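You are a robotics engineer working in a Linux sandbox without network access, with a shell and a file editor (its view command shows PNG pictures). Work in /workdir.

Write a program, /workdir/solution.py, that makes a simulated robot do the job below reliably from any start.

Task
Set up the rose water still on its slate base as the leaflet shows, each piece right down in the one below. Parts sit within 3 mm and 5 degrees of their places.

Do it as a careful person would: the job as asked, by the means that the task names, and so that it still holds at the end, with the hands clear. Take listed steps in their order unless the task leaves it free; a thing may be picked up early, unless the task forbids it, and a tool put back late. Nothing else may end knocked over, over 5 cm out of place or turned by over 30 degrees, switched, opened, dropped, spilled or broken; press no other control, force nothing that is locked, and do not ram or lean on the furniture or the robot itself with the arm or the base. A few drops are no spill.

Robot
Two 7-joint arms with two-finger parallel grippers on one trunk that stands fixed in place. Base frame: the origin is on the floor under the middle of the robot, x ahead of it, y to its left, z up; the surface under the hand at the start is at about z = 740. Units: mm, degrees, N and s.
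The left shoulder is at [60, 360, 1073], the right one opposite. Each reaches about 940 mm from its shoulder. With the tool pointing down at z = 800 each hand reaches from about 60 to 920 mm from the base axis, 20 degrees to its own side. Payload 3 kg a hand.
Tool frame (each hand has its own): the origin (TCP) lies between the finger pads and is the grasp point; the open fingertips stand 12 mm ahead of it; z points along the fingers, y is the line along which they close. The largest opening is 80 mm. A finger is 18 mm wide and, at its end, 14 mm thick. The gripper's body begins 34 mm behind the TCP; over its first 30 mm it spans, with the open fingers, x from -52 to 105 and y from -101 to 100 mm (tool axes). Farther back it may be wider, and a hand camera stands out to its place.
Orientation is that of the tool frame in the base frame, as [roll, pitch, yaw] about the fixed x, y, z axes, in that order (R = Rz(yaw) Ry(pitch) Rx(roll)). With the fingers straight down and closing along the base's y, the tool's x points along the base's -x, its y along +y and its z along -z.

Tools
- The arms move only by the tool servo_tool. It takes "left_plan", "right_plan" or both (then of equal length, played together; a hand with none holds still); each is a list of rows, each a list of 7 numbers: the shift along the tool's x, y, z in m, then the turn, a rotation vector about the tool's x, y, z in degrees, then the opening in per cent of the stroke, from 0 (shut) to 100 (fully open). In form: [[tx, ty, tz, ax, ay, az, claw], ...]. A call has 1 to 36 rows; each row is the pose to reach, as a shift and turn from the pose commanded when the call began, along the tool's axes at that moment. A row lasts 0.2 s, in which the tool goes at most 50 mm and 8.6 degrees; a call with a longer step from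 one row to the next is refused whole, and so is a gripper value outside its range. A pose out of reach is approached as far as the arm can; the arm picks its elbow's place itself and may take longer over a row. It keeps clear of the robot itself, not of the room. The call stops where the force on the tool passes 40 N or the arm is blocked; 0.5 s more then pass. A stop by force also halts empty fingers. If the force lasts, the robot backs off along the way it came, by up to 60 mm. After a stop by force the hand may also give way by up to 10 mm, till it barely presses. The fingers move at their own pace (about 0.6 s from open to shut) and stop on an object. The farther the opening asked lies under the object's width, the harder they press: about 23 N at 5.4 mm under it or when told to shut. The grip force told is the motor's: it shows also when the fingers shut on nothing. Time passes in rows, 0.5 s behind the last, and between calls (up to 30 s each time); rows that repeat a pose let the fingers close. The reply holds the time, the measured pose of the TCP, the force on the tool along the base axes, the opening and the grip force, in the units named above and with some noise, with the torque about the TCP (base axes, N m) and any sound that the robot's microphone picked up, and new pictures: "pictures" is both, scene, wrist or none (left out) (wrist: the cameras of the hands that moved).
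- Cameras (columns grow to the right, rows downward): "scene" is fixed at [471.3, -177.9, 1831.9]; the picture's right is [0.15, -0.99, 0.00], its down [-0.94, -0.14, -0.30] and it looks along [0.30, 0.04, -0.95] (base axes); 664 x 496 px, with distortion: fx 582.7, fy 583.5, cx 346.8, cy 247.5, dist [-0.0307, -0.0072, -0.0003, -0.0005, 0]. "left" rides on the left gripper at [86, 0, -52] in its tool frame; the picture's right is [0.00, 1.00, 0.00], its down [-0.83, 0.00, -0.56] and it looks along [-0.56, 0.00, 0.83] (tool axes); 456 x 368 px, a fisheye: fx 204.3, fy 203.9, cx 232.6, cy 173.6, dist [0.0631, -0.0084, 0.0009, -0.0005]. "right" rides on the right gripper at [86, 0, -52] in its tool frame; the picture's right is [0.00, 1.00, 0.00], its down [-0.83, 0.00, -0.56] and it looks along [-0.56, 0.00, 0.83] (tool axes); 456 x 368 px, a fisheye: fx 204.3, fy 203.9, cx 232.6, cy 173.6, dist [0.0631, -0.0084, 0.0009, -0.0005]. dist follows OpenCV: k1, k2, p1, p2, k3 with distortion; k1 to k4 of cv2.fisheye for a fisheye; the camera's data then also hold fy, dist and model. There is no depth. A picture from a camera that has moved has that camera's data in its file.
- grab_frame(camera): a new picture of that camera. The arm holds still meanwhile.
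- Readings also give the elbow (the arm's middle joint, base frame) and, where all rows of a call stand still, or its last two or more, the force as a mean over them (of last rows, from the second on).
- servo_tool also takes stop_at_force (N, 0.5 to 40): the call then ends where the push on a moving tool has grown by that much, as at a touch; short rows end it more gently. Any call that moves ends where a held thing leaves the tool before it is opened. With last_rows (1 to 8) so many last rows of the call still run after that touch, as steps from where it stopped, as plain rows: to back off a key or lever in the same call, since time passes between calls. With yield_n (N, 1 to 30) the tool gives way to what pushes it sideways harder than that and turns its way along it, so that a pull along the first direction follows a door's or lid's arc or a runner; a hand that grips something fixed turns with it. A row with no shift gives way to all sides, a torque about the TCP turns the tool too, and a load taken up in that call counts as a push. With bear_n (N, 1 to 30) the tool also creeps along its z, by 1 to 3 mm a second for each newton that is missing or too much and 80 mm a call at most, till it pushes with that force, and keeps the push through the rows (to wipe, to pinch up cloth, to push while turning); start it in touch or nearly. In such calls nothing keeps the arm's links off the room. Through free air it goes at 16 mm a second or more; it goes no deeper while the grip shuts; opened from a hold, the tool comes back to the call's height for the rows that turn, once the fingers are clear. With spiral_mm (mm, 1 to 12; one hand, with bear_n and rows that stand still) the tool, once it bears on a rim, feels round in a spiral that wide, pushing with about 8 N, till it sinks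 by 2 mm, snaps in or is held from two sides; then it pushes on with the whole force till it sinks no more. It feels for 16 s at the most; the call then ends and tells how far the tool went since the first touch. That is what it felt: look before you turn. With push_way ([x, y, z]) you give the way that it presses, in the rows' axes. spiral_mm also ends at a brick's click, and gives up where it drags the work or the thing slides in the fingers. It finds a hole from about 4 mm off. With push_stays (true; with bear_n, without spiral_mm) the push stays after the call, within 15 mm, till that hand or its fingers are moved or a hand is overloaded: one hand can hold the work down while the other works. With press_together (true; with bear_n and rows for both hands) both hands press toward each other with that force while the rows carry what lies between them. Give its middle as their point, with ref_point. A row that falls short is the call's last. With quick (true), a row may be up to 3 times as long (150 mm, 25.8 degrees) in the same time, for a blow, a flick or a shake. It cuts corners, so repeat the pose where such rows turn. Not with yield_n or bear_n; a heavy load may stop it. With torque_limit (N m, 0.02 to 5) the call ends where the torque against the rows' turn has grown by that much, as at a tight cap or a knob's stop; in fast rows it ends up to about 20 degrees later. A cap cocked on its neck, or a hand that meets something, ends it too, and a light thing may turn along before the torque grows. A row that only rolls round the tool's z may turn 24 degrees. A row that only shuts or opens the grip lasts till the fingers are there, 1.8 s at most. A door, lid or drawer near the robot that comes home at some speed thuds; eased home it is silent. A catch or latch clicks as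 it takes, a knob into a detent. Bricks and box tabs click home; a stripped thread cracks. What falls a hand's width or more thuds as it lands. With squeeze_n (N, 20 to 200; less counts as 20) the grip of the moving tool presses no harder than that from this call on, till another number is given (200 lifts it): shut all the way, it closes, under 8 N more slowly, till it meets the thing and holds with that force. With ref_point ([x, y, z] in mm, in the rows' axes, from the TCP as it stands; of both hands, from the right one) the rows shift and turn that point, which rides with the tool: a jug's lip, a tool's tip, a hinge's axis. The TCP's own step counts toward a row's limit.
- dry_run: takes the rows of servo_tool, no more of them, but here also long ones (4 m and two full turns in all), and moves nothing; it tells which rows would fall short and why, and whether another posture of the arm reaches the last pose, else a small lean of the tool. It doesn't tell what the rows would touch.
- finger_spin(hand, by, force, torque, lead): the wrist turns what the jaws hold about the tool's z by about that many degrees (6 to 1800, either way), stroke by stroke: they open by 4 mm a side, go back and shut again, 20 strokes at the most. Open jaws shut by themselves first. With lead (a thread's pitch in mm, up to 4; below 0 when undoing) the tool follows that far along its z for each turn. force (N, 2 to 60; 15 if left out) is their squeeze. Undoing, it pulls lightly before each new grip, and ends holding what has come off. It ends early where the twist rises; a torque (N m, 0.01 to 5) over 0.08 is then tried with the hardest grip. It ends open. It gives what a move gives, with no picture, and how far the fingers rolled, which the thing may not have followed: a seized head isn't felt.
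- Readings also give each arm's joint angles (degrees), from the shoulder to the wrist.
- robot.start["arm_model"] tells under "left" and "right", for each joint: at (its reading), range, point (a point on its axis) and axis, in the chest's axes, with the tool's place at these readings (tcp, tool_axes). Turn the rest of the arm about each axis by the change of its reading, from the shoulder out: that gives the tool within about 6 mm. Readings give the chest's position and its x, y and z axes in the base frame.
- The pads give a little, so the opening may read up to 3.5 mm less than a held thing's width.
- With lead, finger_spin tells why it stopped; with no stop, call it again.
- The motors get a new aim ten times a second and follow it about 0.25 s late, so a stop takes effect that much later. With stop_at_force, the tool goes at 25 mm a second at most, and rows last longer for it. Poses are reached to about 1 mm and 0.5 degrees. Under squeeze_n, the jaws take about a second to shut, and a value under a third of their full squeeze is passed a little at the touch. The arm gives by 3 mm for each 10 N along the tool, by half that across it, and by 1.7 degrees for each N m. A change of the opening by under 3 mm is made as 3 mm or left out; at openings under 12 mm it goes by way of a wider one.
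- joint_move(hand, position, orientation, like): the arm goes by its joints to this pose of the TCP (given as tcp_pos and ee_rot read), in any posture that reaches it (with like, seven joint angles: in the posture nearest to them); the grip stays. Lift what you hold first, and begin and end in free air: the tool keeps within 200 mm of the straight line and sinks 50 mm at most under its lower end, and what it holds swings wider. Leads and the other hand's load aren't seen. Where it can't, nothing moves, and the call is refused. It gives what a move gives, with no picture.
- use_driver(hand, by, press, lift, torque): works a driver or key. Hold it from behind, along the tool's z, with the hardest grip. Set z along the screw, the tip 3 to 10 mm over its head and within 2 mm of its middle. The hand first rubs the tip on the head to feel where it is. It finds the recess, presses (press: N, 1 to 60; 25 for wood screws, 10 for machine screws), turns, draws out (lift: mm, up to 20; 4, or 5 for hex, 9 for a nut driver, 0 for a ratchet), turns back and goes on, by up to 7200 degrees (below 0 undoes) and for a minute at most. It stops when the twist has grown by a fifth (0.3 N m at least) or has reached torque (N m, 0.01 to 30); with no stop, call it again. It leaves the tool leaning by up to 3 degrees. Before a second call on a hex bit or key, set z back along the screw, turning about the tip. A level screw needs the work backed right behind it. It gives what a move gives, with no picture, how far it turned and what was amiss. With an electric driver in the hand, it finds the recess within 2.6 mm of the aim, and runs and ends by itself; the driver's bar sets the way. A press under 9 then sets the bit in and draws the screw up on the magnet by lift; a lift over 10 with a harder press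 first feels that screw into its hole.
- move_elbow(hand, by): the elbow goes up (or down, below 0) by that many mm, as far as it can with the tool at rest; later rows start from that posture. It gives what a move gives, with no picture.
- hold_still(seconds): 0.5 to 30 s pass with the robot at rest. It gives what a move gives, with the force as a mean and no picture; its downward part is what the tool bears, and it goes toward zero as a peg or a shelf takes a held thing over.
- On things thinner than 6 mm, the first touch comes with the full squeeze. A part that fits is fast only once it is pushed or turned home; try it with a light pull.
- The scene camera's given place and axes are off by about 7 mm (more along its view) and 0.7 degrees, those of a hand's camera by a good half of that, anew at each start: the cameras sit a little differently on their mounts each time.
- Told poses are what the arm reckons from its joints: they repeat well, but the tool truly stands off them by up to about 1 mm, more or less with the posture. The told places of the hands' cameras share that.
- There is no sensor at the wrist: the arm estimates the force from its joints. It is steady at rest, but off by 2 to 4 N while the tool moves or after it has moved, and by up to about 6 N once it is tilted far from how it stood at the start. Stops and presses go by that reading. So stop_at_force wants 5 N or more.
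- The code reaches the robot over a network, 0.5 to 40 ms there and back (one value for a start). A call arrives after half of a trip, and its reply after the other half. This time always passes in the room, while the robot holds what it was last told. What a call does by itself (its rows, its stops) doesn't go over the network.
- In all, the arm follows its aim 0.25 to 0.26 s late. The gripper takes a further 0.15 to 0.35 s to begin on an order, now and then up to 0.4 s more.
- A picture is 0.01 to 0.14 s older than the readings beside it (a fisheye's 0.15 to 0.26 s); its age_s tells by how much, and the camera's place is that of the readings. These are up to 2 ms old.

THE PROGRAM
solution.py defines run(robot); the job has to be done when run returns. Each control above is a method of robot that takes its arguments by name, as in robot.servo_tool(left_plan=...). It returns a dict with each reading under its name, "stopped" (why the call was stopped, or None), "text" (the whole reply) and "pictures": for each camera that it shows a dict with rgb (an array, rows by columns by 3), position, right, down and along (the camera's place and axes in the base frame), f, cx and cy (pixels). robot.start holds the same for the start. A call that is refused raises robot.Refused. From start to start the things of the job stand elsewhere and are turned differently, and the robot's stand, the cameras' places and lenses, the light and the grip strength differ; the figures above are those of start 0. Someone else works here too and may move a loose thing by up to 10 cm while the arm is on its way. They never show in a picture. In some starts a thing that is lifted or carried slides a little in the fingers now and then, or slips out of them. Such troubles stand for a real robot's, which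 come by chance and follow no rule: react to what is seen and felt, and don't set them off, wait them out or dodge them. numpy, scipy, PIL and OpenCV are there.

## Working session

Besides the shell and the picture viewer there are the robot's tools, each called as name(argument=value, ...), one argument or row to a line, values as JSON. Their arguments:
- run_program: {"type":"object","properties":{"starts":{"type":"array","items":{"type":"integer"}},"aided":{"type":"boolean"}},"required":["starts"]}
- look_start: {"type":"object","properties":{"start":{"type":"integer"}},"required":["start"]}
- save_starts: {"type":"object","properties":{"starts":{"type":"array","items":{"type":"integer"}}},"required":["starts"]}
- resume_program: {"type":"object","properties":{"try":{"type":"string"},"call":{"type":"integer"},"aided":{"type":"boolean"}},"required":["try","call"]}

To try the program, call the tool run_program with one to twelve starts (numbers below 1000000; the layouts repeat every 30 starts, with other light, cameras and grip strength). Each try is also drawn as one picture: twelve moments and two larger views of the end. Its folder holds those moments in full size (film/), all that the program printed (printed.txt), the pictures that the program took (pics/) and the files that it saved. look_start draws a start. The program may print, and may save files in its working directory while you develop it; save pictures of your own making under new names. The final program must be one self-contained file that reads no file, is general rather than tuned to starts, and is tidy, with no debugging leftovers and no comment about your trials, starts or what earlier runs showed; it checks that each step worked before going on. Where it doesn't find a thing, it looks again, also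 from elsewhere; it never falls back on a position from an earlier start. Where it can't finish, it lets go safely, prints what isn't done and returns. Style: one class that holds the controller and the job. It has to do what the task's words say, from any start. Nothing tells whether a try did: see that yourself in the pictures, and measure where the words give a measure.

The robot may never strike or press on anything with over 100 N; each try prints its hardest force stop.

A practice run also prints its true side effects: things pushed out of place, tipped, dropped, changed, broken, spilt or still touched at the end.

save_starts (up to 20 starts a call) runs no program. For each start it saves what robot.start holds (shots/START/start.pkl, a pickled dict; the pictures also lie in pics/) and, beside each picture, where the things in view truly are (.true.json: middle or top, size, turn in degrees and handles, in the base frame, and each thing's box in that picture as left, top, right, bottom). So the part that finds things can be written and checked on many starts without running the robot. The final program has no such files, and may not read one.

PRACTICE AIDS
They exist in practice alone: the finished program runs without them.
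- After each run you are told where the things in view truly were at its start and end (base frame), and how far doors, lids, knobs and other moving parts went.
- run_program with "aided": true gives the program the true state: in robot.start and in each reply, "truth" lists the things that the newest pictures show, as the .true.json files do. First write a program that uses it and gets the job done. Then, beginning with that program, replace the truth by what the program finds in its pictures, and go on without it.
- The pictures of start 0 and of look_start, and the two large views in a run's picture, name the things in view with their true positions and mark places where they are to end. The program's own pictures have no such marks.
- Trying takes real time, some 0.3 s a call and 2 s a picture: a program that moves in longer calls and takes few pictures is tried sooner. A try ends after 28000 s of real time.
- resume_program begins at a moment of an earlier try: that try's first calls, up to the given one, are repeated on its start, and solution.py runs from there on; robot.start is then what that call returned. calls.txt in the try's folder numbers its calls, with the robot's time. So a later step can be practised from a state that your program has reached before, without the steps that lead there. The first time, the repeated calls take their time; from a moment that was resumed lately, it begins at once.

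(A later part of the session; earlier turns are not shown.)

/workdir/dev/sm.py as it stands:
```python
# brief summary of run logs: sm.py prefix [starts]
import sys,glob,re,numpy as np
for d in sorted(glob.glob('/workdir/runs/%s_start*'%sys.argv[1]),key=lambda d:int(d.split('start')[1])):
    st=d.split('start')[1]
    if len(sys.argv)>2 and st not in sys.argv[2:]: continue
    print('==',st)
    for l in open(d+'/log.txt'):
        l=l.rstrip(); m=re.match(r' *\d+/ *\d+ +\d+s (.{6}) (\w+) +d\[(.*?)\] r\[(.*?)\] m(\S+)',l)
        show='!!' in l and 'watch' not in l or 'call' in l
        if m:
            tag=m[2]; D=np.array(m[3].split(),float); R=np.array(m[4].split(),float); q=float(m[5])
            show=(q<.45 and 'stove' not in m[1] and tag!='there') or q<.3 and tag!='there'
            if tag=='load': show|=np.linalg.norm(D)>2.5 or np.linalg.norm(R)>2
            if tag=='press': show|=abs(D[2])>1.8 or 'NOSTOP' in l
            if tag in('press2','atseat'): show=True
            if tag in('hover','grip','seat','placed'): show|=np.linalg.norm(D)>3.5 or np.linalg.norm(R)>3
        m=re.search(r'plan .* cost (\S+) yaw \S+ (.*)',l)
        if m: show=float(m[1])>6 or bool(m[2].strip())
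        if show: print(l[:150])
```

run_program(
  starts=[1,2,4,6,9,0,3,5],
)

```text
start 1: the program ran to its end; ended at 250 s after 157 calls; force stops 0; side effects: none; picture: runs/014_start1/film.png
truly, at the start (base frame, mm): slate base middle [756.0, -1.0, 754.0], turned -84.0 degrees; tea light middle [869.0, 221.0, 748.0], turned -127.0 degrees; stove sleeve middle [660.0, 222.0, 762.0], turned 35.0 degrees; copper boiler middle [666.0, 370.0, 786.0], turned -20.0 degrees; petal column middle [773.0, 247.0, 768.0], turned -163.0 degrees; onion head middle [815.0, 383.0, 770.0], turned -60.0 degrees; rose water bottle middle [914.0, -143.0, 782.0], turned -170.0 degrees; coil cooler middle [603.0, -321.0, 792.0], turned -154.0 degrees; swan neck pipe middle [744.0, -235.0, 802.0], turned -87.0 degrees; cooler block middle [630.0, -185.0, 753.0], turned -90.0 degrees; pipe rest middle [744.0, -235.0, 777.0], turned -87.0 degrees; name plate middle [660.0, 500.0, 765.0], turned -90.0 degrees; plate block middle [660.0, 500.0, 750.0], turned -90.0 degrees; rose head middle [651.0, 606.0, 788.0], turned -50.0 degrees; glass dome middle [800.0, 555.0, 822.0], turned -90.0 degrees
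truly, at the end (base frame, mm): slate base middle [756.0, -1.0, 754.0], turned -84.0 degrees; tea light middle [751.0, 54.0, 764.0], turned -151.0 degrees; stove sleeve middle [751.0, 53.0, 778.0], turned 35.0 degrees; copper boiler middle [682.0, 290.0, 790.0], turned -30.0 degrees; petal column middle [773.0, 247.0, 768.0], turned -163.0 degrees; onion head middle [829.0, 390.0, 770.0], turned -69.0 degrees; rose water bottle middle [914.0, -143.0, 782.0], turned -170.0 degrees; coil cooler middle [603.0, -321.0, 792.0], turned -154.0 degrees; swan neck pipe middle [744.0, -235.0, 802.0], turned -87.0 degrees; rose head middle [651.0, 606.0, 788.0], turned -50.0 degrees; name plate middle [660.0, 500.0, 765.0], turned -90.0 degrees; plate block middle [660.0, 500.0, 750.0], turned -90.0 degrees; rose block middle [650.0, 605.0, 755.0], turned -90.0 degrees; cooler block middle [630.0, -185.0, 753.0], turned -90.0 degrees
Setback: the boiler slipped out of the fingers.
Setback: not found: boiler.
Setback: not found: boiler.
Setback: not found: boiler.
Setback: not found: boiler.
remaining ['boiler', 'petal column', 'onion head', 'bottle', 'coil cooler', 'pipe']

start 2: the program ran to its end; ended at 338 s after 198 calls; force stops 0; side effects: none; picture: runs/014_start2/film.png
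truly, at the start (base frame, mm): slate base middle [780.0, 50.0, 754.0], turned -80.0 degrees; tea light middle [611.0, 99.0, 748.0], turned 102.0 degrees; stove sleeve middle [632.0, 180.0, 762.0], turned 136.0 degrees; copper boiler middle [661.0, 370.0, 786.0], turned 132.0 degrees; petal column middle [802.0, 274.0, 768.0], turned 165.0 degrees; onion head middle [907.0, 307.0, 770.0], turned 162.0 degrees; rose water bottle middle [640.0, 15.0, 782.0], turned -112.0 degrees; coil cooler middle [653.0, -163.0, 802.0], turned -129.0 degrees; swan neck pipe middle [768.0, -192.0, 802.0], turned -96.0 degrees; cooler block middle [653.0, -163.0, 753.0], turned -129.0 degrees; pipe rest middle [768.0, -192.0, 777.0], turned -96.0 degrees; name plate middle [660.0, 550.0, 765.0], turned -90.0 degrees; plate block middle [660.0, 550.0, 750.0], turned -90.0 degrees; glass dome middle [800.0, 605.0, 822.0], turned -90.0 degrees; rose head middle [651.0, 656.0, 788.0], turned -50.0 degrees
truly, at the end (base frame, mm): slate base middle [780.0, 50.0, 754.0], turned -80.0 degrees; stove sleeve middle [771.0, 104.0, 778.0], turned 136.0 degrees; copper boiler middle [771.0, 104.0, 839.0], turned 132.0 degrees; petal column middle [771.0, 104.0, 903.0], turned 165.0 degrees; onion head middle [771.0, 104.0, 951.0], turned 155.0 degrees; rose water bottle middle [791.0, -14.0, 798.0], turned -112.0 degrees; coil cooler middle [791.0, -14.0, 877.0], turned -105.0 degrees; swan neck pipe middle [781.0, 45.0, 966.0], turned -81.0 degrees; name plate middle [660.0, 550.0, 765.0], turned -90.0 degrees; plate block middle [660.0, 550.0, 750.0], turned -90.0 degrees; rose block middle [650.0, 655.0, 755.0], turned -90.0 degrees; cooler block middle [653.0, -163.0, 753.0], turned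 -129.0 degrees
Setback: the onion head slipped out of the fingers.
remaining []

start 4: the program ran to its end; ended at 791 s after 449 calls; force stops 0; side effects: none; picture: runs/014_start4/film.png
truly, at the start (base frame, mm): slate base middle [727.0, 127.0, 754.0], turned -96.0 degrees; tea light middle [877.0, 199.0, 748.0], turned 24.0 degrees; stove sleeve middle [591.0, 233.0, 762.0], turned -45.0 degrees; copper boiler middle [603.0, 345.0, 786.0], turned 79.0 degrees; petal column middle [909.0, 301.0, 768.0], turned 93.0 degrees; onion head middle [777.0, 318.0, 770.0], turned 104.0 degrees; rose water bottle middle [590.0, 41.0, 782.0], turned -25.0 degrees; coil cooler middle [601.0, 135.0, 792.0], turned 3.0 degrees; swan neck pipe middle [776.0, -137.0, 802.0], turned -109.0 degrees; cooler block middle [630.0, -85.0, 753.0], turned -90.0 degrees; pipe rest middle [776.0, -137.0, 777.0], turned -109.0 degrees; name plate middle [660.0, 600.0, 765.0], turned -90.0 degrees; plate block middle [660.0, 600.0, 750.0], turned -90.0 degrees
truly, at the end (base frame, mm): slate base middle [727.0, 127.0, 754.0], turned -96.0 degrees; stove sleeve middle [732.0, 181.0, 778.0], turned -21.0 degrees; copper boiler middle [732.0, 181.0, 839.0], turned 79.0 degrees; petal column middle [732.0, 180.0, 903.0], turned 106.0 degrees; onion head middle [732.0, 181.0, 951.0], turned 104.0 degrees; rose water bottle middle [721.0, 62.0, 798.0], turned -25.0 degrees; coil cooler middle [721.0, 61.0, 877.0], turned -33.0 degrees; swan neck pipe middle [727.0, 120.0, 966.0], turned -95.0 degrees; rose head middle [651.0, 706.0, 788.0], turned -50.0 degrees; name plate middle [660.0, 600.0, 765.0], turned -90.0 degrees; plate block middle [660.0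, 600.0, 750.0], turned -90.0 degrees; rose block middle [650.0, 705.0, 755.0], turned -90.0 degrees
Setback: the tea light did not go into its seat.
Setback: the tea light did not go into its seat.
Setback: the tea light did not go into its seat.
remaining []

start 6: the program ran to its end; ended at 343 s after 196 calls; force stops 0; side effects: none; picture: runs/014_start6/film.png
truly, at the start (base frame, mm): slate base middle [736.0, -104.0, 754.0], turned -92.0 degrees; tea light middle [853.0, -94.0, 748.0], turned 100.0 degrees; stove sleeve middle [613.0, -32.0, 762.0], turned -113.0 degrees; copper boiler middle [729.0, 137.0, 786.0], turned -1.0 degrees; petal column middle [846.0, 108.0, 768.0], turned -69.0 degrees; onion head middle [807.0, 281.0, 770.0], turned 36.0 degrees; rose water bottle middle [592.0, -194.0, 782.0], turned 100.0 degrees; coil cooler middle [847.0, -281.0, 792.0], turned 173.0 degrees; swan neck pipe middle [757.0, -364.0, 802.0], turned -88.0 degrees; cooler block middle [630.0, -285.0, 753.0], turned -90.0 degrees; pipe rest middle [757.0, -363.0, 777.0], turned -88.0 degrees; name plate middle [660.0, 400.0, 765.0], turned -90.0 degrees; plate block middle [660.0, 400.0, 750.0], turned -90.0 degrees; glass dome middle [800.0, 455.0, 822.0], turned -90.0 degrees; rose head middle [651.0, 506.0, 788.0], turned -50.0 degrees
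truly, at the end (base frame, mm): slate base middle [736.0, -104.0, 754.0], turned -92.0 degrees; stove sleeve middle [738.0, -49.0, 778.0], turned -113.0 degrees; copper boiler middle [738.0, -49.0, 839.0], turned -1.0 degrees; petal column middle [737.0, -49.0, 903.0], turned -69.0 degrees; onion head middle [737.0, -49.0, 951.0], turned 36.0 degrees; rose water bottle middle [734.0, -169.0, 798.0], turned 100.0 degrees; coil cooler middle [734.0, -169.0, 877.0], turned 173.0 degrees; swan neck pipe middle [735.0, -109.0, 966.0], turned -91.0 degrees; rose head middle [651.0, 506.0, 788.0], turned -50.0 degrees; cooler block middle [630.0, -285.0, 753.0], turned -90.0 degrees; rose block middle [650.0, 505.0, 755.0], turned -90.0 degrees; name plate middle [660.0, 400.0, 765.0], turned -90.0 degrees; plate block middle [660.0, 400.0, 750.0], turned -90.0 degrees; pipe rest middle [757.0, -363.0, 777.0], turned -88.0 degrees
remaining []

start 9: the program ran to its end; ended at 304 s after 179 calls; force stops 0; side effects: none; picture: runs/014_start9/film.png
truly, at the start (base frame, mm): slate base middle [776.0, 10.0, 754.0], turned -90.0 degrees; tea light middle [667.0, 21.0, 748.0], turned -79.0 degrees; stove sleeve middle [622.0, 133.0, 762.0], turned -92.0 degrees; copper boiler middle [641.0, 381.0, 786.0], turned 104.0 degrees; petal column middle [630.0, 209.0, 768.0], turned -90.0 degrees; onion head middle [732.0, 247.0, 770.0], turned -105.0 degrees; rose water bottle middle [575.0, -36.0, 782.0], turned -149.0 degrees; coil cooler middle [833.0, -180.0, 792.0], turned -99.0 degrees; swan neck pipe middle [750.0, -218.0, 802.0], turned -98.0 degrees; cooler block middle [630.0, -185.0, 753.0], turned -90.0 degrees; name plate middle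 [660.0, 500.0, 765.0], turned -90.0 degrees; plate block middle [660.0, 500.0, 750.0], turned -90.0 degrees; rose head middle [651.0, 606.0, 788.0], turned -50.0 degrees; glass dome middle [800.0, 555.0, 822.0], turned -90.0 degrees; pipe rest middle [750.0, -218.0, 777.0], turned -98.0 degrees; rose block middle [650.0, 605.0, 755.0], turned -90.0 degrees
truly, at the end (base frame, mm): slate base middle [776.0, 10.0, 754.0], turned -90.0 degrees; stove sleeve middle [775.0, 65.0, 778.0], turned -92.0 degrees; copper boiler middle [775.0, 65.0, 839.0], turned 105.0 degrees; petal column middle [775.0, 66.0, 903.0], turned -91.0 degrees; onion head middle [776.0, 66.0, 951.0], turned -104.0 degrees; rose water bottle middle [776.0, -56.0, 798.0], turned -149.0 degrees; coil cooler middle [776.0, -55.0, 877.0], turned -87.0 degrees; swan neck pipe middle [776.0, 5.0, 966.0], turned -90.0 degrees; rose head middle [651.0, 606.0, 788.0], turned -50.0 degrees; name plate middle [660.0, 500.0, 765.0], turned -90.0 degrees; plate block middle [660.0, 500.0, 750.0], turned -90.0 degrees; rose block middle [650.0, 605.0, 755.0], turned -90.0 degrees; cooler block middle [630.0, -185.0, 753.0], turned -90.0 degrees
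remaining []

start 0: the program ran to its end; ended at 556 s after 258 calls; force stops 0; side effects: none; picture: runs/014_start0/film.png
truly, at the start (base frame, mm): slate base middle [863.0, -39.0, 754.0], turned -170.0 degrees; tea light middle [636.0, -148.0, 748.0], turned -158.0 degrees; stove sleeve middle [747.0, 160.0, 762.0], turned 144.0 degrees; copper boiler middle [627.0, 76.0, 786.0], turned 87.0 degrees; petal column middle [639.0, 222.0, 768.0], turned 140.0 degrees; onion head middle [842.0, 280.0, 770.0], turned 29.0 degrees; rose water bottle middle [614.0, -402.0, 782.0], turned -39.0 degrees; coil cooler middle [719.0, -178.0, 792.0], turned -118.0 degrees; swan neck pipe middle [780.0, -368.0, 802.0], turned -96.0 degrees; cooler block middle [630.0, -285.0, 753.0], turned -90.0 degrees; name plate middle [660.0, 400.0, 765.0], turned -90.0 degrees; plate block middle [660.0, 400.0, 750.0], turned -90.0 degrees; pipe rest middle [780.0, -368.0, 777.0], turned -96.0 degrees; rose head middle [651.0, 506.0, 788.0], turned -50.0 degrees
truly, at the end (base frame, mm): slate base middle [826.0, -30.0, 754.0], turned 178.0 degrees; stove sleeve middle [880.0, -31.0, 778.0], turned 145.0 degrees; copper boiler middle [881.0, -31.0, 839.0], turned 75.0 degrees; petal column middle [880.0, -31.0, 903.0], turned 116.0 degrees; onion head middle [880.0, -32.0, 951.0], turned 5.0 degrees; rose water bottle middle [761.0, -28.0, 798.0], turned -39.0 degrees; coil cooler middle [761.0, -28.0, 877.0], turned -118.0 degrees; swan neck pipe middle [851.0, -32.0, 958.0], turned 175.0 degrees; rose head middle [651.0, 506.0, 788.0], turned -50.0 degrees; cooler block middle [630.0, -285.0, 753.0], turned -90.0 degrees; rose block middle [650.0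, 505.0, 755.0], turned -90.0 degrees; name plate middle [660.0, 400.0, 765.0], turned -90.0 degrees; plate block middle [660.0, 400.0, 750.0], turned -90.0 degrees
remaining []

start 3: the program ran to its end; ended at 378 s after 210 calls; force stops 0; side effects: none; picture: runs/014_start3/film.png
truly, at the start (base frame, mm): slate base middle [745.0, 105.0, 754.0], turned -90.0 degrees; tea light middle [577.0, 286.0, 748.0], turned -159.0 degrees; stove sleeve middle [619.0, 110.0, 762.0], turned 34.0 degrees; copper boiler middle [684.0, 352.0, 786.0], turned 50.0 degrees; petal column middle [876.0, 175.0, 768.0], turned -159.0 degrees; onion head middle [864.0, 345.0, 770.0], turned -87.0 degrees; rose water bottle middle [583.0, -222.0, 782.0], turned 87.0 degrees; coil cooler middle [885.0, 67.0, 792.0], turned -103.0 degrees; swan neck pipe middle [726.0, -175.0, 802.0], turned -96.0 degrees; cooler block middle [630.0, -85.0, 753.0], turned -90.0 degrees; pipe rest middle [726.0, -174.0, 777.0], turned -96.0 degrees
truly, at the end (base frame, mm): slate base middle [745.0, 105.0, 754.0], turned -90.0 degrees; stove sleeve middle [745.0, 160.0, 778.0], turned 34.0 degrees; copper boiler middle [744.0, 159.0, 839.0], turned 50.0 degrees; petal column middle [744.0, 159.0, 903.0], turned -159.0 degrees; onion head middle [745.0, 160.0, 951.0], turned -87.0 degrees; rose water bottle middle [745.0, 41.0, 798.0], turned 87.0 degrees; coil cooler middle [745.0, 40.0, 877.0], turned -116.0 degrees; swan neck pipe middle [745.0, 100.0, 966.0], turned -90.0 degrees; rose head middle [651.0, 706.0, 788.0], turned -50.0 degrees; name plate middle [660.0, 600.0, 765.0], turned -90.0 degrees; plate block middle [660.0, 600.0, 750.0], turned -90.0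 degrees; rose block middle [650.0, 705.0, 755.0], turned -90.0 degrees
remaining []

start 5: the program ran to its end; ended at 370 s after 191 calls; force stops 0; side effects: none; picture: runs/014_start5/film.png
truly, at the start (base frame, mm): slate base middle [764.0, 134.0, 754.0], turned -13.0 degrees; tea light middle [550.0, 161.0, 748.0], turned 140.0 degrees; stove sleeve middle [603.0, 314.0, 762.0], turned 94.0 degrees; copper boiler middle [698.0, 482.0, 786.0], turned -165.0 degrees; petal column middle [727.0, 306.0, 768.0], turned 103.0 degrees; onion head middle [833.0, 406.0, 770.0], turned -146.0 degrees; rose water bottle middle [570.0, 34.0, 782.0], turned 128.0 degrees; coil cooler middle [841.0, -84.0, 792.0], turned -23.0 degrees; swan neck pipe middle [727.0, -160.0, 802.0], turned -105.0 degrees; cooler block middle [630.0, -85.0, 753.0], turned -90.0 degrees; pipe rest middle [727.0, -160.0, 777.0], turned -105.0 degrees
truly, at the end (base frame, mm): slate base middle [731.0, 124.0, 754.0], turned -14.0 degrees; stove sleeve middle [678.0, 136.0, 778.0], turned 94.0 degrees; copper boiler middle [678.0, 135.0, 839.0], turned -165.0 degrees; petal column middle [678.0, 136.0, 903.0], turned 103.0 degrees; onion head middle [677.0, 137.0, 951.0], turned -146.0 degrees; rose water bottle middle [794.0, 108.0, 798.0], turned 140.0 degrees; coil cooler middle [794.0, 109.0, 877.0], turned -22.0 degrees; swan neck pipe middle [736.0, 122.0, 966.0], turned -15.0 degrees; rose head middle [651.0, 706.0, 788.0], turned -50.0 degrees; name plate middle [660.0, 600.0, 765.0], turned -90.0 degrees; plate block middle [660.0, 600.0, 750.0], turned -90.0 degrees; rose block middle [650.0, 705.0, 755.0], turned -90.0 degrees
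remaining []
```

```bash
cd /workdir; ls; wc -l src/*.py; python3 dev/sm.py 014
```

```text
dev
layouts.json
mk.sh
pics
runs
shots
solution.py
src
start0
tab.py
  207 src/0head.py
   21 src/1init.py
  363 src/2see.py
  289 src/3plan.py
  112 src/4move.py
  389 src/5job.py
    2 src/9run.py
 1383 total
== 0
 48/17  113s tea li plan   [636.6 -147.2 740.0] left lean 6 cost 15.3 yaw -60->-24 [640.0 -100.0 740.0]
 68/21  174s tea li hover  d[-4.5 0.8 -0.0] r[0.0 0.0 -0.0] m0.89 n79
 78/25  193s small  seat   d[-1.4 4.3 -0.0] r[0.0 0.0 -0.0] m0.47 n121
 80/25  197s tea li press  d[0.4 0.1 6.6] r[-0.0 0.1 0.0] m0.86 n61
 82/26  199s small  seat   d[3.5 4.3 -0.0] r[-0.0 0.0 0.0] m0.73 n143
 87/27  207s stove  plan   [748.7 161.7 740.0] left lean -6 cost 15.3 yaw -12->-24 [640.0 -80.0 740.0]
175/54  405s onion  placed d[0.9 0.4 3.4] r[1.0 -0.5 0.0] m0.63 n150 at[882.1 -29.1 924.4]
187/58  432s large  seat   d[2.1 -3.3 -0.0] r[-0.0 0.0 0.0] m0.74 n199
212/66  476s pipe   grip   d[-0.5 -8.5 -0.0] r[0.0 -0.0 0.5] m0.68 n88 at[779.3 -377.1 752.0] gap 31.6 6.6 F 0 23
221/69  493s pipe   press  d[0.8 0.2 10.8] r[0.1 -0.3 0.1] m0.68 n88
222/69  496s pipe   press2 d[0.8 0.5 10.7] r[0.1 -0.3 0.1] m0.68 n88
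227/71  502s pipe   press  d[0.3 -0.8 10.3] r[-0.2 -0.3 0.2] m0.68 n88
228/71  505s pipe   press2 d[0.4 -0.3 10.3] r[-0.1 -0.4 0.3] m0.68 n88
233/73  511s pipe   press  d[0.5 0.4 10.0] r[-0.2 -0.5 0.2] m0.68 n88
234/73  514s pipe   press2 d[-0.0 0.1 9.9] r[-0.2 -0.4 0.1] m0.68 n88
239/75  521s pipe   press  d[1.4 0.3 10.5] r[-0.2 -0.0 0.0] m0.68 n88
240/75  523s pipe   press2 d[0.6 0.2 10.2] r[-0.2 -0.1 0.0] m0.68 n88
245/77  530s pipe   press  d[1.1 0.5 10.5] r[-0.2 -0.6 -0.1] m0.68 n88
246/77  533s pipe   press2 d[0.8 0.6 10.4] r[-0.2 -0.6 -0.1] m0.68 n88
251/79  541s pipe   press  d[0.4 -0.1 6.1] r[0.2 0.1 0.0] m0.68 n88
252/79  545s pipe   press2 d[0.5 -0.5 -3.1] r[0.3 0.1 -0.0] m0.68 n88 NOSTOP
== 1
   call 79 stopped in row 8 (left hand): the held thing left the tool; the commanded pose is now the measured one
 79/27  148s !! the boiler slipped out of the fingers
 97/35  168s !! not found: boiler
117/43  194s !! not found: boiler
136/51  219s !! not found: boiler
155/59  245s !! not found: boiler
== 2
   call 107 stopped in row 3 (left hand): the held thing left the tool; the commanded pose is now the measured one
107/38  183s !! the onion head slipped out of the fingers
== 3
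 35/14   51s coil c plan   [886.2 68.3 740.0] left lean 30 cost 10.8 yaw -23->-36 [580.0 20.0 740.0]
151/51  271s bottle press  d[0.1 0.1 9.8] r[-0.2 -0.2 0.0] m0.65 n125
152/51  273s bottle press2 d[-0.1 0.0 8.8] r[-0.2 -0.2 0.0] m0.65 n125
156/52  280s bottle press  d[0.3 -0.0 9.4] r[-0.1 -0.2 0.0] m0.65 n125
157/52  282s bottle press2 d[0.1 -0.2 8.6] r[-0.1 -0.3 0.0] m0.65 n125
161/53  288s bottle press  d[0.3 0.2 10.6] r[-0.1 -0.3 0.0] m0.65 n125
== 4
 35/14   52s petal  plan   [910.0 300.3 740.0] left lean -18 cost 16.3 yaw -180->-169 [840.0 380.0 740.0]
 54/19  130s tea li grip   d[3.8 -2.1 0.0] r[-0.0 -0.0 0.0] m0.75 n58 at[881.1 196.9 740.0] gap 36.5 80.0 F 18 0
 63/22  144s tea li press  d[-0.2 -0.0 4.9] r[0.0 -0.3 0.0] m0.75 n58
 67/23  150s tea li press  d[0.1 -0.0 5.2] r[0.1 -0.4 0.0] m0.75 n58
 71/24  156s tea li press  d[1.4 0.1 5.9] r[-0.2 -0.2 0.0] m0.75 n58
 75/25  161s tea li press  d[-0.5 0.1 3.2] r[-0.0 -0.5 0.0] m0.75 n58
 77/26  163s tea li load   d[-0.1 -0.0 0.4] r[0.1 -0.2 0.0] m0.41 n58
 79/26  167s tea li press  d[-0.9 0.0 4.9] r[0.1 0.1 -0.0] m0.75 n58
 83/27  172s tea li press  d[0.5 -0.2 6.1] r[0.2 -0.1 0.0] m0.75 n58
 87/28  177s tea li press  d[-0.1 -0.3 5.9] r[0.3 -0.3 0.0] m0.75 n58
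 89/29  179s tea li load   d[0.1 0.0 0.2] r[0.1 -0.1 -0.0] m0.43 n57
 91/29  183s tea li press  d[0.0 0.6 4.8] r[0.0 0.0 -0.0] m0.75 n58
 95/30  188s tea li press  d[0.7 -0.0 6.4] r[0.2 -0.3 0.0] m0.75 n58
 99/31  194s tea li press  d[-0.6 -0.2 4.1] r[-0.0 -0.0 0.0] m0.75 n58
100/31  196s !! the tea light did not go into its seat
131/42  259s tea li grip   d[3.3 -1.7 0.0] r[-0.0 -0.0 -0.0] m0.69 n30 at[882.6 196.7 740.0] gap 36.5 80.0 F 18 0
138/44  271s tea li press  d[0.5 -0.2 6.2] r[0.1 0.4 -0.0] m0.69 n30
142/45  277s tea li press  d[-0.7 0.1 5.4] r[-0.2 0.2 0.0] m0.69 n30
146/46  282s tea li press  d[0.8 -0.3 5.9] r[-0.2 -0.1 0.0] m0.69 n30
150/47  288s tea li press  d[-0.2 0.4 5.2] r[-0.2 0.1 0.0] m0.69 n30
154/48  293s tea li press  d[0.1 -0.2 5.5] r[-0.2 -0.1 0.0] m0.69 n30
158/49  298s tea li press  d[-0.1 0.3 5.6] r[-0.2 -0.3 0.0] m0.69 n30
162/50  304s tea li press  d[0.7 -0.2 5.3] r[-0.2 -0.4 0.0] m0.69 n30
166/51  309s tea li press  d[-0.0 0.5 5.0] r[0.3 -0.1 0.0] m0.69 n30
170/52  314s tea li press  d[0.3 0.3 6.0] r[0.3 -0.3 0.0] m0.69 n30
174/53  320s tea li press  d[0.1 0.2 4.5] r[0.0 -0.1 0.0] m0.69 n30
175/53  322s !! the tea light did not go into its seat
177/54  327s tea li load   d[-1.7 1.7 -0.4] r[5.0 4.6 -0.0] m0.45 n61
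212/66  395s tea li press  d[-0.2 0.0 5.9] r[-0.0 -0.1 0.0] m0.72 n30
216/67  401s tea li press  d[0.8 -0.3 6.1] r[-0.4 0.2 0.0] m0.72 n30
220/68  406s tea li press  d[0.2 -0.1 5.6] r[-0.4 0.2 0.0] m0.72 n30
224/69  411s tea li press  d[0.1 0.1 5.0] r[-0.3 0.1 0.0] m0.72 n30
228/70  417s tea li press  d[0.6 0.3 5.7] r[-0.2 -0.3 0.0] m0.72 n30
232/71  422s tea li press  d[-0.5 0.0 5.9] r[-0.1 -0.2 0.0] m0.72 n30
236/72  428s tea li press  d[0.3 -0.1 5.5] r[0.0 -0.5 0.0] m0.72 n30
240/73  433s tea li press  d[-0.6 0.1 5.4] r[0.1 -0.1 0.0] m0.72 n30
244/74  438s tea li press  d[0.5 -0.1 6.2] r[0.2 -0.2 0.0] m0.72 n30
248/75  444s tea li press  d[-0.1 -0.1 5.3] r[0.2 -0.3 0.0] m0.72 n30
249/75  445s !! the tea light did not go into its seat
277/85  497s tea li hover  d[-4.2 2.3 -0.0] r[-0.0 0.0 -0.0] m0.82 n83
287/88  518s tea li press  d[0.8 0.3 6.1] r[0.1 -0.2 0.0] m0.71 n28
291/89  524s tea li press  d[-0.3 0.2 6.0] r[0.1 -0.2 0.0] m0.71 n28
295/90  529s tea li press  d[0.2 0.2 6.0] r[0.1 -0.0 0.0] m0.71 n28
299/91  535s tea li press  d[-0.4 0.3 5.2] r[0.1 0.0 -0.0] m0.71 n28
303/92  540s tea li press  d[-0.3 0.4 5.2] r[0.1 -0.0 0.0] m0.71 n28
307/93  545s tea li press  d[0.5 0.3 6.3] r[0.1 -0.0 0.0] m0.71 n28
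311/94  551s tea li press  d[0.1 -0.2 6.0] r[0.2 -0.1 0.0] m0.71 n28
315/95  556s tea li press  d[0.1 0.8 5.5] r[0.2 -0.1 0.0] m0.71 n28
319/96  561s tea li press  d[0.4 -0.0 6.1] r[0.2 -0.2 0.0] m0.71 n28
440/137  774s coil c seat   d[-3.6 0.3 -0.0] r[0.0 -0.0 0.0] m0.69 n442
== 5
182/63  351s pipe   load   d[-2.7 0.8 1.0] r[0.1 0.2 0.1] m0.74 n292
== 6
 51/19   93s tea li press  d[-0.1 0.1 3.7] r[-0.2 -0.3 0.0] m0.86 n57
 55/20   99s tea li press  d[-0.3 0.1 3.1] r[-0.1 0.2 0.0] m0.86 n57
 59/21  105s tea li press  d[-0.6 0.3 3.8] r[0.0 0.0 -0.0] m0.86 n57
 98/34  170s stove  seat   d[-0.5 -2.1 -0.0] r[0.0 -0.0 0.0] m0.29 n341
== 9
 49/19   83s tea li press  d[1.1 0.1 3.6] r[0.3 -0.2 0.0] m0.61 n58
 53/20   89s tea li press  d[0.5 0.1 3.8] r[-0.0 -0.0 0.0] m0.61 n58
141/48  240s bottle placed d[-0.1 0.1 4.0] r[1.9 -0.7 0.0] m0.59 n190 at[775.6 -55.0 760.0]
163/56  275s pipe   grip   d[-0.1 3.7 0.0] r[-0.0 0.0 0.8] m0.49 n77 at[748.9 -216.2 752.0] gap 31.7 7.6 F 0 21
169/58  286s onion  seat   d[-1.5 3.2 -0.0] r[0.0 -0.0 0.0] m0.44 n247
```

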